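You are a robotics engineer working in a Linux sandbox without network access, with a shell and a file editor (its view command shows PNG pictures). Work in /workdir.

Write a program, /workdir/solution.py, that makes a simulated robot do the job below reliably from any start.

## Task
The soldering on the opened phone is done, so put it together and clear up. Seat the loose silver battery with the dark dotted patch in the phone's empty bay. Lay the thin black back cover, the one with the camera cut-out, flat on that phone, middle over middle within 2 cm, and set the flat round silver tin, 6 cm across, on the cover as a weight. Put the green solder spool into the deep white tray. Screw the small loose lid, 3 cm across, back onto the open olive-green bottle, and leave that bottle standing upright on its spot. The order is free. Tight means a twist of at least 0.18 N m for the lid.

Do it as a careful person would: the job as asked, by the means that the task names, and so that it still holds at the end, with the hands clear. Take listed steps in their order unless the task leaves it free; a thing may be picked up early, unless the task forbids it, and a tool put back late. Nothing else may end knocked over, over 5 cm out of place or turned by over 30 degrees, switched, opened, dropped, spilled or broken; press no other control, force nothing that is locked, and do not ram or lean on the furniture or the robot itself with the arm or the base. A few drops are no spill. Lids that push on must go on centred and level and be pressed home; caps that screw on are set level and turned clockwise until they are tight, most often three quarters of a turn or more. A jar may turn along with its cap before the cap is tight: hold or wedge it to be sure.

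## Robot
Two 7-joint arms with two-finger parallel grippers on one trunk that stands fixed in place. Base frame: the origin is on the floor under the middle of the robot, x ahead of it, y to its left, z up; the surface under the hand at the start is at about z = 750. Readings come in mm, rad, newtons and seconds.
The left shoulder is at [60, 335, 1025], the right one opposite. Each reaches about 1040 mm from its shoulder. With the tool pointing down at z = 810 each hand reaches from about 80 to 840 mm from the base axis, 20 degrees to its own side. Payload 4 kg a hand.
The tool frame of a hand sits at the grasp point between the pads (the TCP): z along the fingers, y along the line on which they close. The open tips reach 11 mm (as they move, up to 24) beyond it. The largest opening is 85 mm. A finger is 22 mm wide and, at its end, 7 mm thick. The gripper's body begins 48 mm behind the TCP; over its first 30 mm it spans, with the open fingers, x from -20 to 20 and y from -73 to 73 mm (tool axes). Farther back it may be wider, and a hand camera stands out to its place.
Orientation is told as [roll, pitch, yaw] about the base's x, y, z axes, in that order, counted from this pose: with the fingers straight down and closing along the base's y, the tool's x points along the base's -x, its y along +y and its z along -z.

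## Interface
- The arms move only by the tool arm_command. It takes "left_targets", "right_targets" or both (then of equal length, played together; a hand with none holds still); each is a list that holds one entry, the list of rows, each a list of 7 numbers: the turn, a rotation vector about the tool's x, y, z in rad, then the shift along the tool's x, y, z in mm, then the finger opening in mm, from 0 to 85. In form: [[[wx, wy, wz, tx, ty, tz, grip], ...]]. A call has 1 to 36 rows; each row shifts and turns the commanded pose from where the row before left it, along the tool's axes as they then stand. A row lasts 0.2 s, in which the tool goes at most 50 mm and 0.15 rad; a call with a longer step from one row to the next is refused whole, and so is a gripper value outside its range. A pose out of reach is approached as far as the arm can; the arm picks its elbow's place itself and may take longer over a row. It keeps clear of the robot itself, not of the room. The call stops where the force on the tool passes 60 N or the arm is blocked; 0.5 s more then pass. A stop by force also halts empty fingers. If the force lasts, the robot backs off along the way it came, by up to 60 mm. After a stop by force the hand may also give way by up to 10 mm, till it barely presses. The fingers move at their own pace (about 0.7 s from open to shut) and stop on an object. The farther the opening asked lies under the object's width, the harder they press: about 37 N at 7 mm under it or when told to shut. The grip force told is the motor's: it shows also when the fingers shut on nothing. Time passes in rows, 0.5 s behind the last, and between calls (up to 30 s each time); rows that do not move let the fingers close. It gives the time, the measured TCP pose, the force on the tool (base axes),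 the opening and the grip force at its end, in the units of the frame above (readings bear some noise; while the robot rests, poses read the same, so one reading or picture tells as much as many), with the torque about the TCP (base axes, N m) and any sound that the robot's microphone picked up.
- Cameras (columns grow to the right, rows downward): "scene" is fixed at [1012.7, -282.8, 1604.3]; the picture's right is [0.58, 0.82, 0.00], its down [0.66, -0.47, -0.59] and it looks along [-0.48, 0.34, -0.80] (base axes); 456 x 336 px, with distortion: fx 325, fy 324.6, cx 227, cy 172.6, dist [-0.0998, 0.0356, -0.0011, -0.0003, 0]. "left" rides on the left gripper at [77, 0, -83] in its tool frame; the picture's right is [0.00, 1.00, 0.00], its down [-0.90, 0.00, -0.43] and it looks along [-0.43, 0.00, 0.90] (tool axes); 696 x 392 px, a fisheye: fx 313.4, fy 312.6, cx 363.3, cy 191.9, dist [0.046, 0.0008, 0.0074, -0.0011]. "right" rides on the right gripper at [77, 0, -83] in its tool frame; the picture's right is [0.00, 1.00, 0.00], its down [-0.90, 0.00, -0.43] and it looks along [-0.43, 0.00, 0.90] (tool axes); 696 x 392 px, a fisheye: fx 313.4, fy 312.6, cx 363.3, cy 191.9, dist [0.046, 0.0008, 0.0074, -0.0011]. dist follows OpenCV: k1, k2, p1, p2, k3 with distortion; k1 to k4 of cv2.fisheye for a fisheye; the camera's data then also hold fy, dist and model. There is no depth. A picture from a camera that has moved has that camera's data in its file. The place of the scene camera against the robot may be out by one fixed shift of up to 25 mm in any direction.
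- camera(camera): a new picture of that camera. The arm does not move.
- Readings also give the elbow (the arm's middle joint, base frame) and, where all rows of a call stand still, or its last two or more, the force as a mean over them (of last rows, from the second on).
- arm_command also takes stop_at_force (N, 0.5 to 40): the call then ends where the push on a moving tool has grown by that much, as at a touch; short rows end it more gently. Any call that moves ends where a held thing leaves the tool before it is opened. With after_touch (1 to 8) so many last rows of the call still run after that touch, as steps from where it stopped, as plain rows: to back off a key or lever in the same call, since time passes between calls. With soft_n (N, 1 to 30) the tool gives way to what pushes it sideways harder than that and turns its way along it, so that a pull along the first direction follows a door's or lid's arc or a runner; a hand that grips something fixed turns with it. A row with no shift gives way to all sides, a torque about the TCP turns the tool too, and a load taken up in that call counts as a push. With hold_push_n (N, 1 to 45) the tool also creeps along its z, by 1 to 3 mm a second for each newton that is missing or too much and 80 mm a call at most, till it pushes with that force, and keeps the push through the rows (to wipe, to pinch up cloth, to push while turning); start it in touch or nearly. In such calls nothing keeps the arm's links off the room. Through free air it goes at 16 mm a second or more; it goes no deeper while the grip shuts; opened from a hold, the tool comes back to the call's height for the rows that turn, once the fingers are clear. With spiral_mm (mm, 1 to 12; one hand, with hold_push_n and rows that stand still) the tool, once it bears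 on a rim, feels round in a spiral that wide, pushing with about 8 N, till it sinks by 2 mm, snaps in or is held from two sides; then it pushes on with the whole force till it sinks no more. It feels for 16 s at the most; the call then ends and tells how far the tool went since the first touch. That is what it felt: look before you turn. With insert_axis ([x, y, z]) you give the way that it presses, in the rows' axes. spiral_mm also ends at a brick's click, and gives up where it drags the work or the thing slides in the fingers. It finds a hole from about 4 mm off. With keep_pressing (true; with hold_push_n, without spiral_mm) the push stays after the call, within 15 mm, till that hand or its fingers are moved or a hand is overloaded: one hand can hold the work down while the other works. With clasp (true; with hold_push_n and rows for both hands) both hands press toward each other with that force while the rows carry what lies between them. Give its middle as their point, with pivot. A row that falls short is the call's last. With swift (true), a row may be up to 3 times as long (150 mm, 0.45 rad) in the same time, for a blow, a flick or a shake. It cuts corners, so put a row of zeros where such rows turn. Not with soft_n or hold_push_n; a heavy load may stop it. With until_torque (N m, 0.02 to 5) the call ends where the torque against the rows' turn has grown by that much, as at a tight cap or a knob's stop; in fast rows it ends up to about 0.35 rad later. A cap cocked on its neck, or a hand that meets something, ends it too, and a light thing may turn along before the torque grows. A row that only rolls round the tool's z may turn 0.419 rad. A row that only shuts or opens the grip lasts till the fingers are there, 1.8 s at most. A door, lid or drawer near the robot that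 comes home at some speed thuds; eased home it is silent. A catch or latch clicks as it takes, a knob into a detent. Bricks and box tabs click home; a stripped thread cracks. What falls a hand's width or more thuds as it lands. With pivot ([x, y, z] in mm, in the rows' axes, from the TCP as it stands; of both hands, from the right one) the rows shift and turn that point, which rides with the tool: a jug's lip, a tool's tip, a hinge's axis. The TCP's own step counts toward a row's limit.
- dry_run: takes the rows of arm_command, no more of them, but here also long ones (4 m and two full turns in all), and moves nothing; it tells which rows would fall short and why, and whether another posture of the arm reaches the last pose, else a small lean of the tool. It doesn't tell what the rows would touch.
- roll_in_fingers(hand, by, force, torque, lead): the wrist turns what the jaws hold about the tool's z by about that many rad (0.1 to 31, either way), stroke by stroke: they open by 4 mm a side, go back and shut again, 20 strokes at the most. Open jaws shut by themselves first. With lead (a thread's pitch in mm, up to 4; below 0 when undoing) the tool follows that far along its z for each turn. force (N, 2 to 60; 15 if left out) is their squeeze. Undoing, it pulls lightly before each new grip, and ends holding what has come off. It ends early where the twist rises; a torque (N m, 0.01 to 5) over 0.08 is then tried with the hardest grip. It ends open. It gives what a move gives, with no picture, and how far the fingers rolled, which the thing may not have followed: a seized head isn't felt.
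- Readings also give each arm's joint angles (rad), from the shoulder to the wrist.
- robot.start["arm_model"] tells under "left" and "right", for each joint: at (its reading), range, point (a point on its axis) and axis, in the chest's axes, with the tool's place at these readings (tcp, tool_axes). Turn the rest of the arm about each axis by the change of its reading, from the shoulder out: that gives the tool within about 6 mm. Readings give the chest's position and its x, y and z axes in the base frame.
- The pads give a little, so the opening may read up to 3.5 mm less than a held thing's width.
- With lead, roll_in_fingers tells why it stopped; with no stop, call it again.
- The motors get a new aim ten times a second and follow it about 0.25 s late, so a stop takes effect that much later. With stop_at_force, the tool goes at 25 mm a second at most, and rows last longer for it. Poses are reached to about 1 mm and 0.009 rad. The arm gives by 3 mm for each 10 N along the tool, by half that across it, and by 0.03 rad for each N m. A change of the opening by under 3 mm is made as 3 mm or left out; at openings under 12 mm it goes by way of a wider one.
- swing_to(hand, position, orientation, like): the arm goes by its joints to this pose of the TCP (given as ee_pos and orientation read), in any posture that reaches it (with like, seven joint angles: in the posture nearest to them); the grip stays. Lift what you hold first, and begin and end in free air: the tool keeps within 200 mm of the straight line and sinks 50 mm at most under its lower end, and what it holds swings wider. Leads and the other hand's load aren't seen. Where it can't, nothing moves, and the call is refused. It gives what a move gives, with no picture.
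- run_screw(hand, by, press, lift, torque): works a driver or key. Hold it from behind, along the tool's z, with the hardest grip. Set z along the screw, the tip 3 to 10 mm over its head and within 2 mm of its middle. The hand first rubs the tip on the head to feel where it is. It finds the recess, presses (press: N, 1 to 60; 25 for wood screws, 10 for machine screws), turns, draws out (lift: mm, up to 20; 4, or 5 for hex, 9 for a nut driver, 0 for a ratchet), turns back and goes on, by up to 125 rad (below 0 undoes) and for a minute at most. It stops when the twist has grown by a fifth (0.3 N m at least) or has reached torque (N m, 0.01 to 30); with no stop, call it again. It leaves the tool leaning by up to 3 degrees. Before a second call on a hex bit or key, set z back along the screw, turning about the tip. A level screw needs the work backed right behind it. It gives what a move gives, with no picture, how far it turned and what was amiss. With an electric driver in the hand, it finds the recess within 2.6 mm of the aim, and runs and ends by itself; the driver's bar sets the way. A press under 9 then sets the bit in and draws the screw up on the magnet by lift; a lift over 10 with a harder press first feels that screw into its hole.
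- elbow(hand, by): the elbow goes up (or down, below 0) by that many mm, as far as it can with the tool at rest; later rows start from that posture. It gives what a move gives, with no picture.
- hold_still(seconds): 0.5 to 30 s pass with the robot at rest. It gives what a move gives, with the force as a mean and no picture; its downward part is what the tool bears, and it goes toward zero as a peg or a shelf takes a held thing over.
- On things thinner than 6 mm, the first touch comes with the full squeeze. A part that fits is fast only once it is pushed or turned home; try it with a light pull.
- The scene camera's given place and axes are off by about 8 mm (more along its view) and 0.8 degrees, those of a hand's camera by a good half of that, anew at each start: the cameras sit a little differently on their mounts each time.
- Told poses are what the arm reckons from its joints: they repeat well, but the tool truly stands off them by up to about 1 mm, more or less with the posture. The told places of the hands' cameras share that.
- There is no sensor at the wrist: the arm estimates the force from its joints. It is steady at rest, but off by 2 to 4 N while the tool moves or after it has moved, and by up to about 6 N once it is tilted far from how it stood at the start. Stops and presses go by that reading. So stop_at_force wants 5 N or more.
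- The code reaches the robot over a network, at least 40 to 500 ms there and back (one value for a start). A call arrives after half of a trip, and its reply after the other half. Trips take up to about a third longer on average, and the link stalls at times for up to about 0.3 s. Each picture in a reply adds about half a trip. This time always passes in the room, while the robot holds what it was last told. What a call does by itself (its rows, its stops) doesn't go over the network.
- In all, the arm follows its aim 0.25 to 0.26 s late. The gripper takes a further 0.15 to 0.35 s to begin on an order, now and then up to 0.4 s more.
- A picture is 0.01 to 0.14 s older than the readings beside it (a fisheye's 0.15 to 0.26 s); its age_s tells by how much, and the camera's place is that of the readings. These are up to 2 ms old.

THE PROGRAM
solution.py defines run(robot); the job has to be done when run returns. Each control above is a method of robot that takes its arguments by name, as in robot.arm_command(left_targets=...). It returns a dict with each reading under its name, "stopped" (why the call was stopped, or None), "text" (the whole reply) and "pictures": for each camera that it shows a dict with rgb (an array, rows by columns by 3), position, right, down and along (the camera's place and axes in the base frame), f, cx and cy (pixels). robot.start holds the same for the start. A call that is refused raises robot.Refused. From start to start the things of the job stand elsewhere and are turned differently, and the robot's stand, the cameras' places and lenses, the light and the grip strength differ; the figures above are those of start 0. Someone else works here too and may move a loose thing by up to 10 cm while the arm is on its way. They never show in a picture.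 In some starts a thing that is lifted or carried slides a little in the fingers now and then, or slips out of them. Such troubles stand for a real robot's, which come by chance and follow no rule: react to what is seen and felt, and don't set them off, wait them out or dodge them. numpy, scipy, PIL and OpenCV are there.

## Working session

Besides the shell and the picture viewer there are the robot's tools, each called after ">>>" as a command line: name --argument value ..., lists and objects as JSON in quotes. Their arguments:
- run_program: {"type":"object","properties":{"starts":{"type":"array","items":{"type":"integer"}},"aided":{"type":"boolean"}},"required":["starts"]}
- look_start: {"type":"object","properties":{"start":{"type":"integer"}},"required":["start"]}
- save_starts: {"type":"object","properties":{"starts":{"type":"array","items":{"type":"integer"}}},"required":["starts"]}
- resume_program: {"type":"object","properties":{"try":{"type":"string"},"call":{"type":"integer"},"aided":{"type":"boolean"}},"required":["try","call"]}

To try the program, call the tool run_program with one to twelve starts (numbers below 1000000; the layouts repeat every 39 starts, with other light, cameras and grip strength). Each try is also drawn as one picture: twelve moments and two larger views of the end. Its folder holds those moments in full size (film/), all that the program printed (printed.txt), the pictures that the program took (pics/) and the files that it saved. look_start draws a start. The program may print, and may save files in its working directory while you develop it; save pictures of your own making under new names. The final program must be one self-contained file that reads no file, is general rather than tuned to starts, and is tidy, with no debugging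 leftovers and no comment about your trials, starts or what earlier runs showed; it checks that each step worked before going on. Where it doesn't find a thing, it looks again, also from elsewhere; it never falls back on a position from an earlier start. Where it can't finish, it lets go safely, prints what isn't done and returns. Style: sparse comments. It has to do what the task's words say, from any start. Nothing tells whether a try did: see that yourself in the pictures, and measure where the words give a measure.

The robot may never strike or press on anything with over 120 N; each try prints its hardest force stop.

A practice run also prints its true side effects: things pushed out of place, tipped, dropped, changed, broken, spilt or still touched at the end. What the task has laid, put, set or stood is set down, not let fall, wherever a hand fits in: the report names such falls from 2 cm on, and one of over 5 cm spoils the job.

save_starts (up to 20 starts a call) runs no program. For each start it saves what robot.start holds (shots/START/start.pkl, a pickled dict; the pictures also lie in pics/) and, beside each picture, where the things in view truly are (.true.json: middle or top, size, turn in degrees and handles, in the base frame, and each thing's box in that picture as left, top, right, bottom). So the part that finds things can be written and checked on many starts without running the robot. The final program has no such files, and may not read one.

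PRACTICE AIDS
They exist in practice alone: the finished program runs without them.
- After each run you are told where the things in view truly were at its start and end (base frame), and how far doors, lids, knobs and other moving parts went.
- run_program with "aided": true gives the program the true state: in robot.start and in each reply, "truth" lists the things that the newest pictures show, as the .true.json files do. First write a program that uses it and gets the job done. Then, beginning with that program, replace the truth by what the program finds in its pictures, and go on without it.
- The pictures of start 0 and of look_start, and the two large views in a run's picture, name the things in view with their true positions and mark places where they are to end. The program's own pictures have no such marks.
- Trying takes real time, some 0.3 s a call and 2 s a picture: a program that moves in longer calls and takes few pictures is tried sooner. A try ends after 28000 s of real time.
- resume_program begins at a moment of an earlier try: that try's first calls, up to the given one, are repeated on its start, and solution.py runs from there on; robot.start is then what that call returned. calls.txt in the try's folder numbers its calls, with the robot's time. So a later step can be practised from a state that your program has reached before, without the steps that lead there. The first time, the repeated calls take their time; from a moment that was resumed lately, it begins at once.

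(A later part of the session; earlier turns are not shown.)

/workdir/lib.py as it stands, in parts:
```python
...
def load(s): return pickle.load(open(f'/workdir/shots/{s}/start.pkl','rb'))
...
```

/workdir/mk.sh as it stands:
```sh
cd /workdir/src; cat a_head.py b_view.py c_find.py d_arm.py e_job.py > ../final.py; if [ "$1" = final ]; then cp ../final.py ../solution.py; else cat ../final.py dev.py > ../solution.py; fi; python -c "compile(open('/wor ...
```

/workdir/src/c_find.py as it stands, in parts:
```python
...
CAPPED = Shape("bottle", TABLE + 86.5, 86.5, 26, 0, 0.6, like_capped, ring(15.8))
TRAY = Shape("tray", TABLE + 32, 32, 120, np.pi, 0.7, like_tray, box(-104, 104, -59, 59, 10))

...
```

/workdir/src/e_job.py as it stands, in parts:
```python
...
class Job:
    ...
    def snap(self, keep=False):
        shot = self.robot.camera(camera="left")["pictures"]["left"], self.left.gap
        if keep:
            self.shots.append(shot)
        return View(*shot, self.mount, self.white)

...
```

```bash
cd /workdir; cat > fin.py <<'E'
import pickle,glob,sys,numpy as np
for d in sys.argv[1:]:
    try: L=pickle.load(open(d+'/log.pkl','rb'))
    except Exception: continue
    T={}; snap=[]
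    for i,(n,k,r) in enumerate(L):
        for t in r.get('truth',[]):
            if t['name']=='lid' and t['centre'][2]>850: continue
            T[t['name']]={**T.get(t['name'],{}),**t}
        if r.get('heard'): snap.append(r['heard'])
    try:
        p,c,b,t=(T[n] for n in('opened phone','back cover','phone battery','alcohol pad tin'))
        y=np.radians(p['yaw']); R=np.array([[np.cos(y),np.sin(y)],[-np.sin(y),np.cos(y)]])
        rel=lambda o:np.round(R@(np.array(o['centre'][:2])-p['centre'][:2]),1).tolist()
        print(d[5:],snap,'cover',rel(c),c['yaw']-p['yaw'],c['foot_top_z'],'batt',rel(b),b['yaw']-p['yaw'],b['foot_top_z'],b['tilt'],'phone',p['foot_top_z'],'tin',rel(t),t['foot_top_z'])
    except KeyError as e: print(d,'missing',e)
E
python fin.py runs/02[1-4]_* runs/02[67]_*
```

```text
021_start0 ['snap'] cover [0.0, 0.0] 1.0 [760.0, 764.0] batt [19.0, -0.0] 0.0 [755.0, 759.0] 0 phone [752.0, 760.0] tin [-3.0, -1.0] [762.0, 777.0]
021_start1 ['snap'] cover [0.0, 0.0] 1.0 [760.0, 764.0] batt [19.0, -0.0] 0.0 [755.0, 759.0] 0 phone [752.0, 760.0] tin [-1.0, -1.0] [762.0, 777.0]
021_start2 [] cover [-90.0, 126.0] 5.0 [763.0, 767.0] batt [-238.0, 174.0] 267.0 [752.0, 756.0] 0 phone [752.0, 760.0] tin [-40.0, 313.0] [750.0, 765.0]
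021_start3 ['thud'] cover [-90.0, 120.0] 2.0 [761.0, 772.0] batt [-165.0, 103.0] -5.0 [761.0, 775.0] 5 phone [752.0, 760.0] tin [-161.0, 383.0] [750.0, 765.0]
022_start0 [] cover [-90.0, 126.0] 5.0 [763.0, 767.0] batt [-258.0, 190.0] 0.0 [752.0, 756.0] 0 phone [752.0, 760.0] tin [-246.0, 496.0] [750.0, 765.0]
023_start0 [] cover [-90.0, 126.0] 5.0 [763.0, 767.0] batt [-258.0, 190.0] 0.0 [752.0, 756.0] 0 phone [752.0, 760.0] tin [-246.0, 496.0] [750.0, 765.0]
024_start0 ['snap'] cover [0.0, 0.0] 1.0 [760.0, 764.0] batt [18.0, 1.0] 0.0 [755.0, 759.0] 0 phone [752.0, 760.0] tin [-1.0, 0.0] [762.0, 777.0]
024_start1 ['snap'] cover [0.0, 0.0] 0.0 [760.0, 764.0] batt [19.0, -1.0] 0.0 [755.0, 759.0] 0 phone [752.0, 760.0] tin [-1.0, -2.0] [762.0, 777.0]
024_start2 ['snap'] cover [0.0, 0.0] -1.0 [760.0, 764.0] batt [18.0, -0.0] -1.0 [755.0, 759.0] 0 phone [752.0, 760.0] tin [1.0, 2.0] [762.0, 777.0]
024_start3 ['snap'] cover [0.0, 0.0] -1.0 [760.0, 764.0] batt [19.0, -1.3] 0.0 [755.0, 759.0] 0 phone [752.0, 760.0] tin [-1.0, 0.0] [762.0, 777.0]
026_start29 ['snap'] cover [0.0, 0.0] 0.0 [760.0, 764.0] batt [19.0, -0.0] 0.0 [755.0, 759.0] 0 phone [752.0, 760.0] tin [3.0, -3.0] [762.0, 777.0]
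026_start4 [] cover [-3.0, -3.0] -1.0 [760.0, 764.0] batt [18.0, 1.0] 0.0 [755.0, 759.0] 0 phone [752.0, 760.0] tin [-2.0, -2.0] [762.0, 777.0]
026_start6 [] cover [2.7, 3.3] 0.0 [760.0, 766.0] batt [18.1, -0.4] 0.0 [755.0, 761.0] 1 phone [752.0, 762.0] tin [1.9, 1.2] [762.0, 779.0]
026_start7 ['snap'] cover [0.0, 0.0] 0.0 [760.0, 764.0] batt [18.0, -1.0] 0.0 [755.0, 759.0] 0 phone [752.0, 760.0] tin [1.0, -0.0] [762.0, 777.0]
026_start8 ['snap'] cover [0.0, 0.0] 0.0 [760.0, 764.0] batt [18.0, -0.0] 0.0 [755.0, 759.0] 0 phone [752.0, 760.0] tin [-1.0, -1.0] [762.0, 777.0]
026_start9 ['snap'] cover [0.0, 0.0] 0.0 [760.0, 764.0] batt [19.0, -0.0] 0.0 [755.0, 759.0] 0 phone [752.0, 760.0] tin [-1.0, 2.0] [762.0, 777.0]
027_start10 ['snap'] cover [0.0, 0.0] 1.0 [760.0, 764.0] batt [18.0, -0.0] 1.0 [755.0, 759.0] 0 phone [752.0, 760.0] tin [4.0, 2.0] [762.0, 777.0]
027_start11 ['snap'] cover [0.0, 0.0] 0.0 [760.0, 764.0] batt [19.0, -1.0] 0.0 [755.0, 759.0] 0 phone [752.0, 760.0] tin [-1.0, -3.0] [762.0, 777.0]
027_start12 ['snap'] cover [0.0, 0.0] 0.0 [760.0, 764.0] batt [19.0, -0.0] 0.0 [755.0, 759.0] 0 phone [752.0, 760.0] tin [1.0, -2.0] [762.0, 777.0]
027_start13 ['snap'] cover [0.0, 0.0] 0.0 [760.0, 764.0] batt [18.0, -1.0] 0.0 [755.0, 759.0] 0 phone [752.0, 760.0] tin [1.0, 1.0] [762.0, 777.0]
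027_start14 ['snap'] cover [0.0, 0.0] 1.0 [760.0, 764.0] batt [18.0, -1.0] 0.0 [755.0, 759.0] 0 phone [752.0, 760.0] tin [4.0, -0.0] [762.0, 777.0]
027_start15 ['snap'] cover [0.0, 0.0] -1.0 [760.0, 764.0] batt [18.0, -0.3] 0.0 [755.0, 759.0] 0 phone [752.0, 760.0] tin [0.0, 1.0] [762.0, 777.0]
027_start6 [] cover [0.8, 2.1] 0.0 [760.0, 766.0] batt [18.1, -0.4] 0.0 [755.0, 761.0] 1 phone [752.0, 762.0] tin [2.7, 3.3] [762.0, 779.0]
027_start7 ['snap', 'thud'] cover [0.0, 0.0] 0.0 [760.0, 764.0] batt [18.0, -1.0] 0.0 [755.0, 759.0] 0 phone [752.0, 760.0] tin [2.0, -0.0] [762.0, 777.0]
```

```bash
cd /workdir; sed -i 's/TRAY = Shape("tray", TABLE + 32, 32, 120, np.pi, 0.7,/TRAY = Shape("tray", TABLE + 32, 32, 120, np.pi, 0.76,/' src/c_find.py; sh mk.sh
```

```text
1153 ../final.py
```

>>> run_program --starts '[15,16,17,18,19,20,21,22]' --aided true

```text
start 15: the program ran to its end; ended at 315 s after 149 calls; force stops 0; side effects: none; picture: runs/028_start15/film.png
truly, at the start (base frame, mm): phone battery middle [600.0, 230.0, 754.0], turned -90.0 degrees; phone battery bay top [424.0, -55.0, 755.0], turned -90.0 degrees; back cover middle [550.0, 53.0, 765.0], turned -85.0 degrees; opened phone middle [424.0, -37.0, 756.0], turned -90.0 degrees; alcohol pad tin middle [718.0, 256.0, 757.0], turned 72.0 degrees; solder spool middle [504.0, 195.0, 765.0], turned 88.0 degrees; white tray top [814.0, -115.0, 753.0], turned 102.0 degrees; flux bottle middle [712.0, 151.0, 791.0], turned 160.0 degrees; lamp head middle [471.0, -280.0, 1115.0], turned to -0.0 degrees (shut 0.0, open 50.0); gooseneck lamp middle [511.0, -331.0, 947.0], turned -90.0 degrees; secondary mouse button middle [455.0, 309.0, 771.0], turned to -0.0 degrees (shut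 0.0, open 2.0); primary mouse button middle [456.0, 343.0, 771.0], turned to -0.0 degrees (shut 0.0, open 2.0); computer mouse middle [426.0, 326.0, 771.0], turned -91.0 degrees; precision screwdriver middle [459.0, -183.0, 762.0], turned 15.0 degrees; tweezers middle [470.0, -178.0, 755.0], turned -130.0 degrees; tweezers leg middle [478.0, -175.0, 755.0], turned to -0.0 degrees (shut 0.0, open 4.0)
truly, at the end (base frame, mm): phone battery bay top [422.0, -55.0, 755.0], turned -90.0 degrees; back cover middle [422.0, -36.0, 762.0], turned -90.0 degrees; opened phone middle [422.0, -36.0, 756.0], turned -90.0 degrees; alcohol pad tin middle [423.0, -40.0, 770.0], turned 42.0 degrees; solder spool middle [811.0, -115.0, 767.0], turned 155.0 degrees; white tray top [814.0, -115.0, 753.0], turned 102.0 degrees; flux bottle middle [712.0, 151.0, 791.0], turned 160.0 degrees; lid middle [712.0, 151.0, 831.0], turned 117.0 degrees; mouse pad middle [506.0, 265.0, 751.0], turned -90.0 degrees; job sheet middle [514.0, 340.0, 752.0], its own corners [[455.0, 405.0, 750.0], [435.0, 302.0, 752.0], [572.0, 274.0, 752.0], [593.0, 377.0, 752.0]], 100% lying open; secondary mouse button middle [455.0, 309.0, 771.0], turned to -0.0 degrees (shut 0.0, open 2.0); cleaning sponge middle [800.0, 200.0, 761.0]; board holder middle [615.0, 74.0, 764.0], turned -90.0 degrees; toothbrush middle [805.0, 340.0, 758.0], turned -86.0 degrees; computer mouse middle [426.0, 326.0, 771.0], turned -91.0 degrees; desolder wick reel middle [643.0, 50.0, 766.0], turned -80.0 degrees
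truly, parts that move: lamp head turns from 0 (shut) to 50 (open) degrees: -0 at the start, -0 to -0 on the way, -0 at the end; secondary mouse button turns from 0 (shut) to 2 (open) degrees: -0 at the start, -0 to -0 on the way, -0 at the end; primary mouse button turns from 0 (shut) to 2 (open) degrees: -0 at the start, -0 to -0 on the way, -0 at the end; tweezers leg turns from 0 (shut) to 4 (open) degrees: -0 at the start, -0 to -0 on the way, -0 at the end; mouse wheel turns from 0 (shut) to 360 (open) degrees: -0 at the start, -0 to -0 on the way, -0 at the end; holder jaw slides from 0 (shut) to 35 (open) mm: -0 at the start, -0 to -0 on the way, -0 at the end; heating plate switch slides from 0 (shut) to 8 (open) mm: -0 at the start, -0 to -0 on the way, -0 at the end
All done.
t 314.9

start 16: the program ran to its end; ended at 543 s after 342 calls; force stops 0; side effects: none; picture: runs/028_start16/film.png
truly, at the start (base frame, mm): phone battery middle [613.0, 217.0, 754.0], turned -116.0 degrees; phone battery bay top [424.0, -55.0, 755.0], turned -90.0 degrees; back cover middle [550.0, 54.0, 765.0], turned -85.0 degrees; opened phone middle [424.0, -36.0, 756.0], turned -90.0 degrees; alcohol pad tin middle [788.0, -17.0, 757.0], turned -129.0 degrees; solder spool middle [510.0, 191.0, 765.0], turned 145.0 degrees; white tray top [729.0, -183.0, 753.0], turned -90.0 degrees; flux bottle middle [923.0, -51.0, 791.0], turned -166.0 degrees; lamp head middle [471.0, -280.0, 1115.0], turned to -0.0 degrees (shut 0.0, open 50.0); secondary mouse button middle [455.0, 309.0, 771.0], turned to -0.0 degrees (shut 0.0, open 2.0); mouse pad middle [505.0, 265.0, 751.0], turned -90.0 degrees; mouse wheel middle [453.0, 326.0, 777.0], turned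 to -0.0 degrees (shut 0.0, open 360.0); primary mouse button middle [456.0, 343.0, 771.0], turned to -0.0 degrees (shut 0.0, open 2.0); computer mouse middle [425.0, 327.0, 771.0], turned -91.0 degrees; lid middle [410.0, 100.0, 758.0], turned -90.0 degrees; job sheet middle [514.0, 340.0, 752.0], its own corners [[455.0, 405.0, 750.0], [434.0, 303.0, 752.0], [572.0, 275.0, 752.0], [593.0, 377.0, 752.0]], 100% lying open
truly, at the end (base frame, mm): phone battery middle [423.0, -55.0, 757.0], turned -90.0 degrees; phone battery bay top [424.0, -55.0, 755.0], turned -90.0 degrees; back cover middle [452.0, -14.0, 764.0], turned -86.0 degrees; opened phone middle [424.0, -37.0, 756.0], turned -90.0 degrees; alcohol pad tin middle [788.0, -17.0, 757.0], turned -129.0 degrees; solder spool middle [725.0, -184.0, 767.0], turned -165.0 degrees; white tray top [729.0, -183.0, 753.0], turned -90.0 degrees; flux bottle middle [921.0, -49.0, 791.0], turned 162.0 degrees; lid middle [1000.0, 100.0, 860.0], turned -90.0 degrees; small plastic cup middle [1000.0, 0.0, 770.0], turned -90.0 degrees; big plastic cup middle [1000.0, -100.0, 785.0], turned -90.0 degrees; eject pin middle [900.0, -181.0, 753.0], turned -90.0 degrees; alcohol bottle middle [1000.0, 100.0, 806.0], turned -90.0 degrees; white tray middle [729.0, -183.0, 766.0], turned -90.0 degrees; cleaning sponge middle [800.0, 200.0, 761.0]; cap of the black glue tube middle [636.0, -109.0, 770.0], turned 26.0 degrees
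truly, parts that move: lamp head turns from 0 (shut) to 50 (open) degrees: -0 at the start, -0 to -0 on the way, -0 at the end; secondary mouse button turns from 0 (shut) to 2 (open) degrees: -0 at the start, -0 to -0 on the way, -0 at the end; mouse wheel turns from 0 (shut) to 360 (open) degrees: -0 at the start, -0 to -0 on the way, -0 at the end; primary mouse button turns from 0 (shut) to 2 (open) degrees: -0 at the start, -0 to -0 on the way, -0 at the end; holder jaw slides from 0 (shut) to 35 (open) mm: -0 at the start, -0 to -0 on the way, -0 at the end; heating plate switch slides from 0 (shut) to 8 (open) mm: -0 at the start, -0 to -0 on the way, -0 at the end; fan rotor turns from 0 (shut) to 360 (open) degrees: 0 at the start, 0 to 0 on the way, 0 at the end; fan switch slides from 0 (shut) to 6 (open) mm: -0 at the start, -0 to -0 on the way, -0 at the end
lay_cover: the left arm did not get there (stopped in row 7 (left hand): the held thing left the tool; the commanded pose is now the measured one)
lay_cover: something is in the way beside the cover
lay_cover: something is in the way beside the cover
lay_cover: something is in the way beside the cover
lay_cover: something is in the way beside the cover
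lay_cover: something is in the way beside the cover
close_bottle: the left arm did not get there (stopped in row 6 (left hand): the held thing left the tool; the commanded pose is now the measured one)
close_bottle: something is in the way beside the lid
close_bottle: something is in the way beside the lid
close_bottle: something is in the way beside the lid
close_bottle: something is in the way beside the lid
close_bottle: something is in the way beside the lid
Not done: cover onto the phone; tin onto the cover; lid tight on the bottle
t 542.9

start 17: the program ran to its end; ended at 391 s after 202 calls; force stops 0; side effects: none; picture: runs/028_start17/film.png
truly, at the start (base frame, mm): phone battery middle [600.0, 230.0, 754.0], turned -90.0 degrees; phone battery bay top [424.0, -55.0, 755.0], turned -90.0 degrees; back cover middle [550.0, 53.0, 765.0], turned -85.0 degrees; opened phone middle [424.0, -37.0, 756.0], turned -90.0 degrees; alcohol pad tin middle [832.0, 8.0, 757.0], turned 75.0 degrees; solder spool middle [514.0, 210.0, 765.0], turned 172.0 degrees; white tray top [784.0, -178.0, 753.0], turned -108.0 degrees; flux bottle middle [744.0, 72.0, 791.0], turned 173.0 degrees; lamp head middle [471.0, -280.0, 1115.0], turned to -0.0 degrees (shut 0.0, open 50.0); gooseneck lamp middle [511.0, -331.0, 947.0], turned -90.0 degrees; fan rotor middle [543.0, -258.0, 782.0], turned to 0.0 degrees (shut 0.0, open 360.0); mouse wheel middle [454.0, 326.0, 777.0], turned to -0.0 degrees (shut 0.0, open 360.0); secondary mouse button middle [455.0, 309.0, 771.0], turned to -0.0 degrees (shut 0.0, open 2.0); lamp switch middle [534.0, -331.0, 800.0], slid to -0.0 (shut 0.0, open 6.0); primary mouse button middle [456.0, 343.0, 771.0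], turned to -0.0 degrees (shut 0.0, open 2.0); small cooling fan middle [551.0, -257.0, 770.0], turned -91.0 degrees
truly, at the end (base frame, mm): back cover middle [424.0, -38.0, 762.0], turned -89.0 degrees; solder spool middle [784.0, -177.0, 767.0], turned -178.0 degrees; white tray top [784.0, -178.0, 753.0], turned -108.0 degrees; flux bottle middle [745.0, 72.0, 791.0], turned 171.0 degrees; lid middle [745.0, 72.0, 831.0], turned 109.0 degrees; desolder wick reel middle [643.0, 50.0, 766.0], turned -80.0 degrees; board holder middle [615.0, 74.0, 764.0], turned -90.0 degrees; holder jaw middle [615.0, 33.0, 767.0], slid to -0.0 (shut 0.0, open 35.0); sim card middle [619.0, -4.0, 753.0], turned -98.0 degrees; rosin pot middle [629.0, -32.0, 758.0], turned -90.0 degrees; cleaning sponge middle [800.0, 200.0, 761.0]; phone case middle [512.0, 56.0, 758.0], turned -85.0 degrees; sim card holder middle [498.0, 65.0, 755.0], turned -85.0 degrees; cap of the black glue tube middle [636.0, -109.0, 770.0], turned 26.0 degrees; lamp head middle [471.0, -280.0, 1115.0], turned to -0.0 degrees (shut 0.0, open 50.0); crumpled tissue middle [554.0, -122.0, 763.0]
truly, parts that move: lamp head turns from 0 (shut) to 50 (open) degrees: -0 at the start, -0 to -0 on the way, -0 at the end; fan rotor turns from 0 (shut) to 360 (open) degrees: 0 at the start, 0 to 0 on the way, 0 at the end; mouse wheel turns from 0 (shut) to 360 (open) degrees: -0 at the start, -0 to -0 on the way, -0 at the end; secondary mouse button turns from 0 (shut) to 2 (open) degrees: -0 at the start, -0 to -0 on the way, -0 at the end; lamp switch slides from 0 (shut) to 6 (open) mm: -0 at the start, -0 to -0 on the way, -0 at the end; primary mouse button turns from 0 (shut) to 2 (open) degrees: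 -0 at the start, -0 to -0 on the way, -0 at the end; holder jaw slides from 0 (shut) to 35 (open) mm: -0 at the start, -0 to -0 on the way, -0 at the end; heating plate switch slides from 0 (shut) to 8 (open) mm: -0 at the start, -0 to -0 on the way, -0 at the end
All done.
t 390.7

start 18: the program ran to its end; ended at 369 s after 190 calls; force stops 0; side effects: none; picture: runs/028_start18/film.png
truly, at the start (base frame, mm): phone battery middle [600.0, 230.0, 754.0], turned -90.0 degrees; phone battery bay top [424.0, -55.0, 755.0], turned -90.0 degrees; back cover middle [550.0, 53.0, 765.0], turned -85.0 degrees; opened phone middle [424.0, -37.0, 756.0], turned -90.0 degrees; alcohol pad tin middle [925.0, 255.0, 757.0], turned 141.0 degrees; solder spool middle [518.0, 218.0, 765.0], turned -46.0 degrees; white tray top [729.0, -183.0, 753.0], turned -90.0 degrees; flux bottle middle [855.0, -108.0, 791.0], turned -43.0 degrees; lamp head middle [471.0, -280.0, 1115.0], turned to -0.0 degrees (shut 0.0, open 50.0); gooseneck lamp middle [511.0, -331.0, 947.0], turned -90.0 degrees; fan rotor middle [543.0, -258.0, 782.0], turned to 0.0 degrees (shut 0.0, open 360.0); small cooling fan middle [551.0, -257.0, 770.0], turned -91.0 degrees; precision screwdriver middle [459.0, -183.0, 762.0], turned 15.0 degrees; lamp switch middle [534.0, -331.0, 800.0], slid to -0.0 (shut 0.0, open 6.0); mouse wheel middle [454.0, 326.0, 777.0], turned to -0.0 degrees (shut 0.0, open 360.0); secondary mouse button middle [455.0, 309.0, 771.0], turned to -0.0 degrees (shut 0.0, open 2.0)
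truly, at the end (base frame, mm): back cover middle [424.0, -37.0, 762.0], turned -90.0 degrees; solder spool middle [726.0, -182.0, 767.0], turned -60.0 degrees; white tray top [729.0, -183.0, 753.0], turned -90.0 degrees; flux bottle middle [858.0, -108.0, 791.0], turned -53.0 degrees; lid middle [858.0, -108.0, 831.0], turned 98.0 degrees; white tray middle [729.0, -183.0, 766.0], turned -90.0 degrees; eject pin middle [900.0, -181.0, 753.0], turned -90.0 degrees; big plastic cup middle [1000.0, -100.0, 785.0], turned -90.0 degrees; rosin pot middle [629.0, -32.0, 758.0], turned -90.0 degrees; black glue tube middle [637.0, -169.0, 765.0], turned 26.0 degrees; small plastic cup middle [1000.0, 0.0, 770.0], turned -90.0 degrees; desolder wick reel middle [642.0, 50.0, 766.0], turned -80.0 degrees; lid middle [1000.0, 100.0, 860.0], turned -90.0 degrees; white glue tube middle [603.0, -168.0, 763.0], turned -150.0 degrees; alcohol bottle middle [1000.0, 100.0, 806.0], turned -90.0 degrees; board holder middle [615.0, 74.0, 764.0], turned -90.0 degrees
truly, parts that move: lamp head turns from 0 (shut) to 50 (open) degrees: -0 at the start, -0 to -0 on the way, -0 at the end; fan rotor turns from 0 (shut) to 360 (open) degrees: 0 at the start, 0 to 0 on the way, 0 at the end; lamp switch slides from 0 (shut) to 6 (open) mm: -0 at the start, -0 to -0 on the way, -0 at the end; mouse wheel turns from 0 (shut) to 360 (open) degrees: -0 at the start, -0 to -0 on the way, -0 at the end; secondary mouse button turns from 0 (shut) to 2 (open) degrees: -0 at the start, -0 to -0 on the way, -0 at the end; primary mouse button turns from 0 (shut) to 2 (open) degrees: -0 at the start, -0 to -0 on the way, -0 at the end; holder jaw slides from 0 (shut) to 35 (open) mm: -0 at the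 start, -0 to -0 on the way, -0 at the end; heating plate switch slides from 0 (shut) to 8 (open) mm: -0 at the start, -0 to -0 on the way, -0 at the end
All done.
t 369.1

start 19: the program ran to its end; ended at 385 s after 192 calls; force stops 0; side effects: none; picture: runs/028_start19/film.png
truly, at the start (base frame, mm): phone battery middle [600.0, 230.0, 754.0], turned -90.0 degrees; phone battery bay top [424.0, -55.0, 755.0], turned -90.0 degrees; back cover middle [550.0, 54.0, 765.0], turned -85.0 degrees; opened phone middle [424.0, -36.0, 756.0], turned -90.0 degrees; alcohol pad tin middle [809.0, 68.0, 757.0], turned -109.0 degrees; solder spool middle [393.0, 237.0, 765.0], turned 93.0 degrees; white tray top [771.0, -142.0, 753.0], turned 103.0 degrees; flux bottle middle [709.0, 115.0, 791.0], turned -176.0 degrees; lamp head middle [471.0, -280.0, 1115.0], turned to -0.0 degrees (shut 0.0, open 50.0); gooseneck lamp middle [511.0, -330.0, 947.0], turned -90.0 degrees; precision screwdriver middle [459.0, -183.0, 762.0], turned 15.0 degrees; secondary mouse button middle [455.0, 309.0, 771.0], turned to -0.0 degrees (shut 0.0, open 2.0); tweezers middle [470.0, -177.0, 755.0], turned -130.0 degrees; tweezers leg middle [478.0, -175.0, 755.0], turned to -0.0 degrees (shut 0.0, open 4.0); primary mouse button middle [456.0, 343.0, 771.0], turned to -0.0 degrees (shut 0.0, open 2.0); screwdriver swivel cap middle [472.0, -244.0, 760.0], turned to -7.6 degrees (shut 0.0, open 360.0)
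truly, at the end (base frame, mm): phone battery bay top [424.0, -55.0, 755.0], turned -90.0 degrees; back cover middle [424.0, -37.0, 762.0], turned -90.0 degrees; opened phone middle [424.0, -37.0, 756.0], turned -90.0 degrees; alcohol pad tin middle [423.0, -38.0, 770.0], turned -135.0 degrees; solder spool middle [768.0, -141.0, 767.0], turned -136.0 degrees; white tray top [771.0, -142.0, 753.0], turned 103.0 degrees; flux bottle middle [711.0, 115.0, 791.0], turned 176.0 degrees; lid middle [711.0, 115.0, 831.0], turned 105.0 degrees; desolder wick reel middle [642.0, 51.0, 766.0], turned -80.0 degrees; board holder middle [615.0, 74.0, 764.0], turned -90.0 degrees; holder jaw middle [615.0, 34.0, 767.0], slid to -0.0 (shut 0.0, open 35.0); sim card middle [619.0, -4.0, 753.0], turned -98.0 degrees; cleaning sponge middle [800.0, 200.0, 761.0]; rosin pot middle [629.0, -32.0, 758.0], turned -90.0 degrees; phone case middle [511.0, 57.0, 758.0], turned -85.0 degrees; sim card holder middle [498.0, 65.0, 755.0], turned -85.0 degrees
truly, parts that move: lamp head turns from 0 (shut) to 50 (open) degrees: -0 at the start, -0 to -0 on the way, -0 at the end; secondary mouse button turns from 0 (shut) to 2 (open) degrees: -0 at the start, -0 to -0 on the way, -0 at the end; tweezers leg turns from 0 (shut) to 4 (open) degrees: -0 at the start, -0 to -0 on the way, -0 at the end; primary mouse button turns from 0 (shut) to 2 (open) degrees: -0 at the start, -0 to -0 on the way, -0 at the end; screwdriver swivel cap turns from 0 (shut) to 360 (open) degrees: -7.6 at the start, -7.6 to -7.6 on the way, -7.6 at the end; mouse wheel turns from 0 (shut) to 360 (open) degrees: -0 at the start, -0 to -0 on the way, -0 at the end; holder jaw slides from 0 (shut) to 35 (open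) mm: -0 at the start, -0 to -0 on the way, -0 at the end; heating plate switch slides from 0 (shut) to 8 (open) mm: -0 at the start, -0 to -0 on the way, -0 at the end
All done.
t 384.7

start 20: the program ran to its end; ended at 514 s after 256 calls; force stops 0; side effects: none; picture: runs/028_start20/film.png
truly, at the start (base frame, mm): phone battery middle [600.0, 230.0, 754.0], turned -90.0 degrees; phone battery bay top [424.0, -55.0, 755.0], turned -90.0 degrees; back cover middle [550.0, 54.0, 765.0], turned -85.0 degrees; opened phone middle [424.0, -36.0, 756.0], turned -90.0 degrees; alcohol pad tin middle [738.0, 239.0, 757.0], turned 174.0 degrees; solder spool middle [389.0, 239.0, 765.0], turned 166.0 degrees; white tray top [729.0, -183.0, 753.0], turned -90.0 degrees; flux bottle middle [767.0, 108.0, 791.0], turned 139.0 degrees; lamp head middle [471.0, -280.0, 1115.0], turned to -0.0 degrees (shut 0.0, open 50.0); mouse wheel middle [453.0, 326.0, 777.0], turned to -0.0 degrees (shut 0.0, open 360.0); secondary mouse button middle [455.0, 309.0, 771.0], turned to -0.0 degrees (shut 0.0, open 2.0); gooseneck lamp middle [511.0, -330.0, 947.0], turned -90.0 degrees; primary mouse button middle [456.0, 343.0, 771.0], turned to -0.0 degrees (shut 0.0, open 2.0); computer mouse middle [425.0, 327.0, 771.0], turned -91.0 degrees; mouse pad middle [505.0, 265.0, 751.0], turned -90.0 degrees; precision screwdriver middle [459.0, -183.0, 762.0], turned 15.0 degrees
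truly, at the end (base frame, mm): phone battery bay top [424.0, -55.0, 755.0], turned -90.0 degrees; back cover middle [424.0, -37.0, 762.0], turned -89.0 degrees; opened phone middle [424.0, -37.0, 756.0], turned -90.0 degrees; alcohol pad tin middle [424.0, -37.0, 770.0], turned 129.0 degrees; solder spool middle [728.0, -181.0, 767.0], turned -76.0 degrees; white tray top [729.0, -183.0, 753.0], turned -90.0 degrees; flux bottle middle [768.0, 107.0, 791.0], turned 167.0 degrees; lid middle [768.0, 107.0, 831.0], turned 109.0 degrees; desolder wick reel middle [643.0, 50.0, 766.0], turned -80.0 degrees; cleaning sponge middle [800.0, 200.0, 761.0]; board holder middle [615.0, 74.0, 764.0], turned -90.0 degrees; rosin pot middle [629.0, -32.0, 758.0], turned -90.0 degrees; phone case middle [511.0, 56.0, 758.0], turned -85.0 degrees; cap of the black glue tube middle [636.0, -109.0, 770.0], turned 26.0 degrees; lid middle [1000.0, 100.0, 860.0], turned -90.0 degrees; toothbrush middle [805.0, 340.0, 758.0], turned -86.0 degrees
truly, parts that move: lamp head turns from 0 (shut) to 50 (open) degrees: -0 at the start, -0 to -0 on the way, -0 at the end; mouse wheel turns from 0 (shut) to 360 (open) degrees: -0 at the start, -0 to -0 on the way, -0 at the end; secondary mouse button turns from 0 (shut) to 2 (open) degrees: -0 at the start, -0 to -0 on the way, -0 at the end; primary mouse button turns from 0 (shut) to 2 (open) degrees: -0 at the start, -0 to -0 on the way, -0 at the end; holder jaw slides from 0 (shut) to 35 (open) mm: -0 at the start, -0 to -0 on the way, -0 at the end; heating plate switch slides from 0 (shut) to 8 (open) mm: -0 at the start, -0 to -0 on the way, -0 at the end; fan rotor turns from 0 (shut) to 360 (open) degrees: 0 at the start, 0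 to 0 on the way, 0 at the end; fan switch slides from 0 (shut) to 6 (open) mm: -0 at the start, -0 to -0 on the way, -0 at the end
weigh_cover: the left arm did not get there (stopped in row 4 (left hand): the held thing left the tool; the commanded pose is now the measured one)
weigh_cover: the left arm did not get there (stopped in row 4 (left hand): the held thing left the tool; the commanded pose is now the measured one)
close_bottle: the left arm did not get there (stopped in row 4 (left hand): the held thing left the tool; the commanded pose is now the measured one)
All done.
t 514.3

start 21: the program ran to its end; ended at 397 s after 201 calls; force stops 0; side effects: none; picture: runs/028_start21/film.png
truly, at the start (base frame, mm): phone battery middle [660.0, 226.0, 754.0], turned -86.0 degrees; phone battery bay top [474.0, -55.0, 755.0], turned -90.0 degrees; back cover middle [600.0, 53.0, 765.0], turned -85.0 degrees; opened phone middle [474.0, -37.0, 756.0], turned -90.0 degrees; alcohol pad tin middle [893.0, -59.0, 757.0], turned -160.0 degrees; solder spool middle [582.0, 247.0, 765.0], turned -2.0 degrees; white tray top [779.0, -183.0, 753.0], turned -90.0 degrees; flux bottle middle [959.0, 107.0, 791.0], turned 71.0 degrees; lamp head middle [521.0, -280.0, 1115.0], turned to -0.0 degrees (shut 0.0, open 50.0); secondary mouse button middle [505.0, 309.0, 771.0], turned to -0.0 degrees (shut 0.0, open 2.0); primary mouse button middle [506.0, 343.0, 771.0], turned to -0.0 degrees (shut 0.0, open 2.0); computer mouse middle [476.0, 326.0, 771.0], turned -91.0 degrees; mouse pad middle [556.0, 265.0, 751.0], turned -90.0 degrees; job sheet middle [564.0, 340.0, 752.0], its own corners [[505.0, 405.0, 750.0], [485.0, 302.0, 752.0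], [622.0, 274.0, 752.0], [643.0, 377.0, 752.0]], 100% lying open; gooseneck lamp middle [561.0, -331.0, 947.0], turned -90.0 degrees; precision screwdriver middle [509.0, -183.0, 762.0], turned 15.0 degrees
truly, at the end (base frame, mm): phone battery bay top [473.0, -55.0, 755.0], turned -89.0 degrees; back cover middle [472.0, -36.0, 762.0], turned -90.0 degrees; opened phone middle [472.0, -36.0, 756.0], turned -89.0 degrees; alcohol pad tin middle [473.0, -37.0, 770.0], turned -178.0 degrees; solder spool middle [780.0, -182.0, 767.0], turned 41.0 degrees; white tray top [779.0, -183.0, 753.0], turned -90.0 degrees; flux bottle middle [961.0, 107.0, 791.0], turned 96.0 degrees; lid middle [961.0, 107.0, 831.0], turned 140.0 degrees; lid middle [1050.0, 100.0, 860.0], turned -90.0 degrees; cleaning sponge middle [850.0, 200.0, 761.0]; alcohol bottle middle [1050.0, 100.0, 806.0], turned -90.0 degrees; needle cap middle [1061.0, 247.0, 798.0], turned -90.0 degrees; needle bottle middle [1050.0, 230.0, 774.0], turned -90.0 degrees; small plastic cup middle [1050.0, 0.0, 770.0], turned -90.0 degrees; lamp head middle [521.0, -280.0, 1115.0], turned to -0.0 degrees (shut 0.0, open 50.0); desolder wick reel middle [693.0, 50.0, 766.0], turned -80.0 degrees
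truly, parts that move: lamp head turns from 0 (shut) to 50 (open) degrees: -0 at the start, -0 to -0 on the way, -0 at the end; secondary mouse button turns from 0 (shut) to 2 (open) degrees: -0 at the start, -0 to -0 on the way, -0 at the end; primary mouse button turns from 0 (shut) to 2 (open) degrees: -0 at the start, -0 to -0 on the way, -0 at the end; mouse wheel turns from 0 (shut) to 360 (open) degrees: -0 at the start, -0 to -0 on the way, -0 at the end; tweezers leg turns from 0 (shut) to 4 (open) degrees: -0 at the start, -0 to -0 on the way, -0 at the end; holder jaw slides from 0 (shut) to 35 (open) mm: -0 at the start, -0 to -0 on the way, -0 at the end; heating plate switch slides from 0 (shut) to 8 (open) mm: -0 at the start, -0 to -0 on the way, -0 at the end; fan rotor turns from 0 (shut) to 360 (open) degrees: 0 at the start, 0 to 0 on the way, 0 at the end
All done.
t 396.9

start 22: the program ran to its end; ended at 617 s after 327 calls; force stops 0; side effects: none; picture: runs/028_start22/film.png
truly, at the start (base frame, mm): phone battery middle [575.0, 205.0, 754.0], turned 90.0 degrees; phone battery bay top [374.0, -55.0, 755.0], turned -90.0 degrees; back cover middle [500.0, 53.0, 765.0], turned -85.0 degrees; opened phone middle [374.0, -37.0, 756.0], turned -90.0 degrees; alcohol pad tin middle [880.0, 188.0, 757.0], turned -43.0 degrees; solder spool middle [444.0, 202.0, 765.0], turned 155.0 degrees; white tray top [760.0, -114.0, 753.0], turned -86.0 degrees; flux bottle middle [660.0, 70.0, 791.0], turned -90.0 degrees; lamp head middle [421.0, -280.0, 1115.0], turned to -0.0 degrees (shut 0.0, open 50.0); gooseneck lamp middle [461.0, -331.0, 947.0], turned -90.0 degrees; fan rotor middle [493.0, -258.0, 782.0], turned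 to 0.0 degrees (shut 0.0, open 360.0); lamp switch middle [484.0, -331.0, 800.0], slid to -0.0 (shut 0.0, open 6.0); small cooling fan middle [501.0, -257.0, 770.0], turned -91.0 degrees; cap of the white glue tube middle [552.0, -228.0, 767.0], turned -150.0 degrees; white glue tube middle [553.0, -168.0, 763.0], turned -150.0 degrees; crumpled tissue middle [504.0, -122.0, 763.0]
truly, at the end (base frame, mm): phone battery bay top [373.0, -57.0, 755.0], turned -90.0 degrees; back cover middle [373.0, -38.0, 762.0], turned -90.0 degrees; opened phone middle [373.0, -38.0, 756.0], turned -90.0 degrees; alcohol pad tin middle [373.0, -39.0, 770.0], turned -83.0 degrees; solder spool middle [762.0, -116.0, 767.0], turned -124.0 degrees; white tray top [765.0, -117.0, 753.0], turned -86.0 degrees; flux bottle middle [660.0, 71.0, 791.0], turned -104.0 degrees; lid middle [660.0, 71.0, 831.0], turned 121.0 degrees; desolder wick reel middle [593.0, 50.0, 766.0], turned -80.0 degrees; board holder middle [565.0, 74.0, 764.0], turned -90.0 degrees; rosin pot middle [579.0, -32.0, 758.0], turned -90.0 degrees; phone case middle [462.0, 56.0, 758.0], turned -85.0 degrees; cleaning sponge middle [750.0, 200.0, 761.0]; cap of the black glue tube middle [586.0, -109.0, 770.0], turned 26.0 degrees; mouse pad middle [456.0, 265.0, 751.0], turned -90.0 degrees; silicone repair mat middle [457.0, -77.0, 753.0], turned -90.0 degrees
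truly, parts that move: lamp head turns from 0 (shut) to 50 (open) degrees: -0 at the start, -0 to -0 on the way, -0 at the end; fan rotor turns from 0 (shut) to 360 (open) degrees: 0 at the start, 0 to 0 on the way, 0 at the end; lamp switch slides from 0 (shut) to 6 (open) mm: -0 at the start, -0 to -0 on the way, -0 at the end; mouse wheel turns from 0 (shut) to 360 (open) degrees: -0 at the start, -0 to -0 on the way, -0 at the end; secondary mouse button turns from 0 (shut) to 2 (open) degrees: -0 at the start, -0 to -0 on the way, -0 at the end; primary mouse button turns from 0 (shut) to 2 (open) degrees: -0 at the start, -0 to -0 on the way, -0 at the end; holder jaw slides from 0 (shut) to 35 (open) mm: -0 at the start, -0 to -0 on the way, -0 at the end; heating plate switch slides from 0 (shut) to 8 (open) mm: -0 at the start, -0 to -0 on the way, -0 at the end
stow_spool: the spool does not stand in the tray
stow_spool: the spool does not stand in the tray
stow_spool: the spool does not stand in the tray
stow_spool: the spool does not stand in the tray
stow_spool: the spool does not stand in the tray
stow_spool: the spool does not stand in the tray
Not done: spool into the tray
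t 617.1
```

```bash
cd /workdir; ls; cat mk.sh; wc -l src/*; cat src/a_head.py src/b_view.py
```

```text
cal1.py
ds.py
e1.py
e2.py
e3.py
e4.py
e5.py
e6.py
e7.py
e8.py
fin.py
final.py
j.py
lib.py
mk.sh
pics
pv.py
q0.npy
runs
shots
slide.py
solution.py
src
src_021
src_026
start0
t1.py
t10.py
t11.py
t12.py
t2.py
t3.py
t4.py
t5.py
t9.py
tab.py
tab.txt
v
xcore.py
cd /workdir/src; cat a_head.py b_view.py c_find.py d_arm.py e_job.py > ../final.py; if [ "$1" = final ]; then cp ../final.py ../solution.py; else cat ../final.py dev.py > ../solution.py; fi; python -c "compile(open('/workdir/solution.py').read(),'s','exec')"; wc -l ../final.py
   62 src/a_head.py
  112 src/b_view.py
  248 src/c_find.py
  116 src/d_arm.py
   50 src/dev.py
  615 src/e_job.py
   15 src/exp.py
   28 src/x_collect.py
   15 src/x_lid.py
 1261 total
import collections
import contextlib
import copy
import itertools

import cv2
import numpy as np
from scipy.ndimage import gaussian_filter1d
from scipy.optimize import least_squares, minimize
from scipy.spatial.transform import Rotation

TABLE = 750.0
SHOULDER = {"left": np.array([60.0, 335.0, 1025.0]), "right": np.array([60.0, -335.0, 1025.0])}
WRIST = 309.5
CAMERA = np.array([77.0, 0.0, -83.0])
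LEVEL = np.diag([-1.0, 1.0, -1.0])
UP = np.array([0.0, 0.0, 1.0])
STILL = [0.0] * 6
rad = np.radians


class Trouble(Exception):
    """A step did not go as planned."""


def wrap(angle):
    return (angle + np.pi) % (2 * np.pi) - np.pi


def unit(angle):
    return np.array([np.cos(angle), np.sin(angle)])


def at(xy, z):
    return np.array([xy[0], xy[1], z], float)


def apart(a, b):
    return float(np.hypot(a[0] - b[0], a[1] - b[1]))


def bearing(point, hand="left"):
    return float(np.arctan2(point[1] - SHOULDER[hand][1], point[0] - SHOULDER[hand][0]))


def tipped(lean):
    """The turn by a rotation vector that lies level."""
    return Rotation.from_rotvec(at(lean, 0)).as_matrix()


def frame(heading, tilt, roll=0.0):
    """Tool axes whose camera side faces `heading` and whose fingers point that way by `tilt`."""
    x = at(unit(heading) * np.cos(tilt), np.sin(tilt))
    z = at(unit(heading) * np.sin(tilt), -np.cos(tilt))
    return tipped(unit(heading) * roll) @ np.column_stack([x, np.cross(z, x), z])


def tip_depth(gap, tilt=0.0):
    """How far the lowest corner of a finger lies under the TCP."""
    reach = np.interp(gap, [0, 15, 32, 50, 65, 75, 85], [24.1, 24.3, 23.5, 20.8, 17.7, 14.5, 11.0])
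    return float(reach * np.cos(tilt) + 11 * np.sin(abs(tilt)))


class View:
    """A hand camera's picture; `mount` corrects its given pose (mrad, then mm, in its own axes)."""

    def __init__(self, picture, gap, mount=(0.0,) * 6, white=(1.0, 1.0, 1.0)):
        self.picture, self.gap = picture, gap
        self.focal = np.array([picture["f"], picture["fy"]])
        self.middle = np.array([picture["cx"], picture["cy"]])
        given = np.array([picture["right"], picture["down"], picture["along"]], float).T
        turn, shift = Rotation.from_rotvec(np.array(mount[:3]) / 1000).as_matrix(), np.array(mount[3:])
        self.axes = given @ turn
        self.position = np.array(picture["position"], float) + given @ shift
        self.image = np.asarray(picture["rgb"], np.float32) / np.float32(white)
        self.soft = cv2.GaussianBlur(self.image, (0, 0), 0.7)
        self.clear = self.free_pixels(turn, shift)

    def bend(self, angle):
        k, square = self.picture["dist"], angle * angle
        return 1 + square * (k[0] + square * (k[1] + square * (k[2] + square * k[3])))

    def lens(self, local):
        off = np.hypot(local[..., 0], local[..., 1]) + 1e-9
        angle = np.minimum(np.arctan2(off, local[..., 2]), 1.4)
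        return local[..., :2] * (angle * self.bend(angle) / off)[..., None] * self.focal + self.middle

    def pixels(self, points):
        return self.lens((np.asarray(points, float) - self.position) @ self.axes)

    def rays(self, pixels):
        """Unit directions in the camera's own axes."""
        flat = (pixels - self.middle) / self.focal
        angle = bent = np.linalg.norm(flat, axis=-1) + 1e-9
        for _ in range(8):
            angle = bent / self.bend(angle)
        return np.concatenate([flat * (np.sin(angle) / bent)[..., None], np.cos(angle)[..., None]], -1)

    def free_pixels(self, turn, shift):
        """Pixels that show neither the fingers nor the dark edge of the lens."""
        clear = np.zeros(self.image.shape[:2], np.uint8)
        cv2.circle(clear, tuple(int(v) for v in self.middle), 335, 1, -1)
        clear[:3], clear[-3:] = 0, 0
        half, tip = self.gap / 2, tip_depth(self.gap)
        pad = [(half - 1.5, tip + 2), (half + 10, tip + 2), (half - 1.5, tip - 42), (half + 22, tip - 42)]
        link = [(half + 2, tip - 42), (half + 26, tip - 42), (10, -54), (72, -54)]
        to_camera = np.array([[0, 1, 0], [-0.903, 0, -0.43], [-0.43, 0, 0.903]])
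        for side, (outline, depth) in itertools.product((-1, 1), ((pad, 14), (link, 21))):
            corners = np.array([(x, side * y, z) for y, z in outline for x in (-depth, depth)])
            local = ((corners - CAMERA) @ to_camera.T - shift) @ turn
            cv2.fillConvexPoly(clear, cv2.convexHull(self.lens(local).astype(np.int32)), 0)
        return clear

    def levelled(self, thing):
        """This view in a world that is turned so that the leaning thing lies level."""
        view, back, centre = copy.copy(self), tipped(thing.lean).T, at(thing.xy, thing.z)
        view.position, view.axes = centre + back @ (self.position - centre), back @ self.axes
        return view

    def hide(self, points):
        """Leave out the pixels that a held thing with these corners covers."""
        cv2.fillConvexPoly(self.clear, cv2.convexHull(self.pixels(points).astype(np.int32)), 0)

    def sample(self, points, blur=False):
        """Colours at a grid of points, and where these are in view."""
        uv = self.pixels(points).astype(np.float32)
        colours = cv2.remap(self.soft if blur else self.image, uv, None, cv2.INTER_LINEAR, borderMode=cv2.BORDER_REPLICATE)
        return colours, cv2.remap(self.clear, uv, None, cv2.INTER_NEAREST) > 0

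    def shows(self, centre, radius):
        """The share of a level square that is in view."""
        return self.sample(grid(centre, (radius, radius), radius / 4, centre[2]))[1].mean()


def grid(centre, half, step, z, yaw=0.0):
    """Level grid of points; rows run along `yaw`, columns to the left of it."""
    along, across = (np.arange(-round(h / step), round(h / step) + 1) * step for h in half)
    xy = np.asarray(centre[:2]) + along[:, None, None] * unit(yaw) + across[None, :, None] * unit(yaw + np.pi / 2)
    return np.dstack([xy, np.full(xy.shape[:2], z)])


def calibrate(views):
    """The mount error under which the rays to matched features meet best."""
    sift, features = cv2.SIFT_create(1500, contrastThreshold=0.02), []
    points = grid((600, 60), (330, 400), 0.7, TABLE + 6)
    for view in views:
        colours, seen = view.sample(points)
        grey = colours.mean(axis=2)
        grey = np.clip(grey * 200 / np.percentile(grey[seen], 90), 0, 255).astype(np.uint8)
        near = seen & (np.linalg.norm(points - view.position, axis=2) < 460)
        keys, marks = sift.detectAndCompute(grey, cv2.erode(near.astype(np.uint8), np.ones((15, 15))))
        if len(keys) > 10:
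            places = points[0, 0] + 0.7 * np.array([(k.pt[1] - 0.25, k.pt[0] - 0.25, 0) for k in keys])
            features.append((view, places, marks, view.rays(view.pixels(places))))
    pairs = []
    for a, b in itertools.combinations(features, 2):
        good = [(m.queryIdx, m.trainIdx) for m, n in cv2.BFMatcher().knnMatch(a[2], b[2], k=2)
                if m.distance < 0.75 * n.distance and apart(a[1][m.queryIdx], b[1][m.trainIdx]) < 35]
        if len(good) >= 8:
            first, second = np.array(good).T
            pairs.append((a[0], a[3][first], b[0], b[3][second]))

    def misses(mount):
        turn, out = Rotation.from_rotvec(mount[:3] / 1000).as_matrix(), [mount / [8, 8, 8, 4, 4, 4]]
        for a, rays_a, b, rays_b in pairs:
            rays_a, rays_b = rays_a @ (a.axes @ turn).T, rays_b @ (b.axes @ turn).T
            base = b.position - a.position + (b.axes - a.axes) @ mount[3:]
            scale = np.sqrt((np.cross(base, rays_a) ** 2).sum(1) + (np.cross(base, rays_b) ** 2).sum(1))
            out.append(np.cross(rays_a, rays_b) @ base / scale * a.focal[0] / 0.4)
        return np.concatenate(out)

    mount = least_squares(misses, np.zeros(6), loss="soft_l1").x
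    return least_squares(misses, mount, loss="cauchy").x
```

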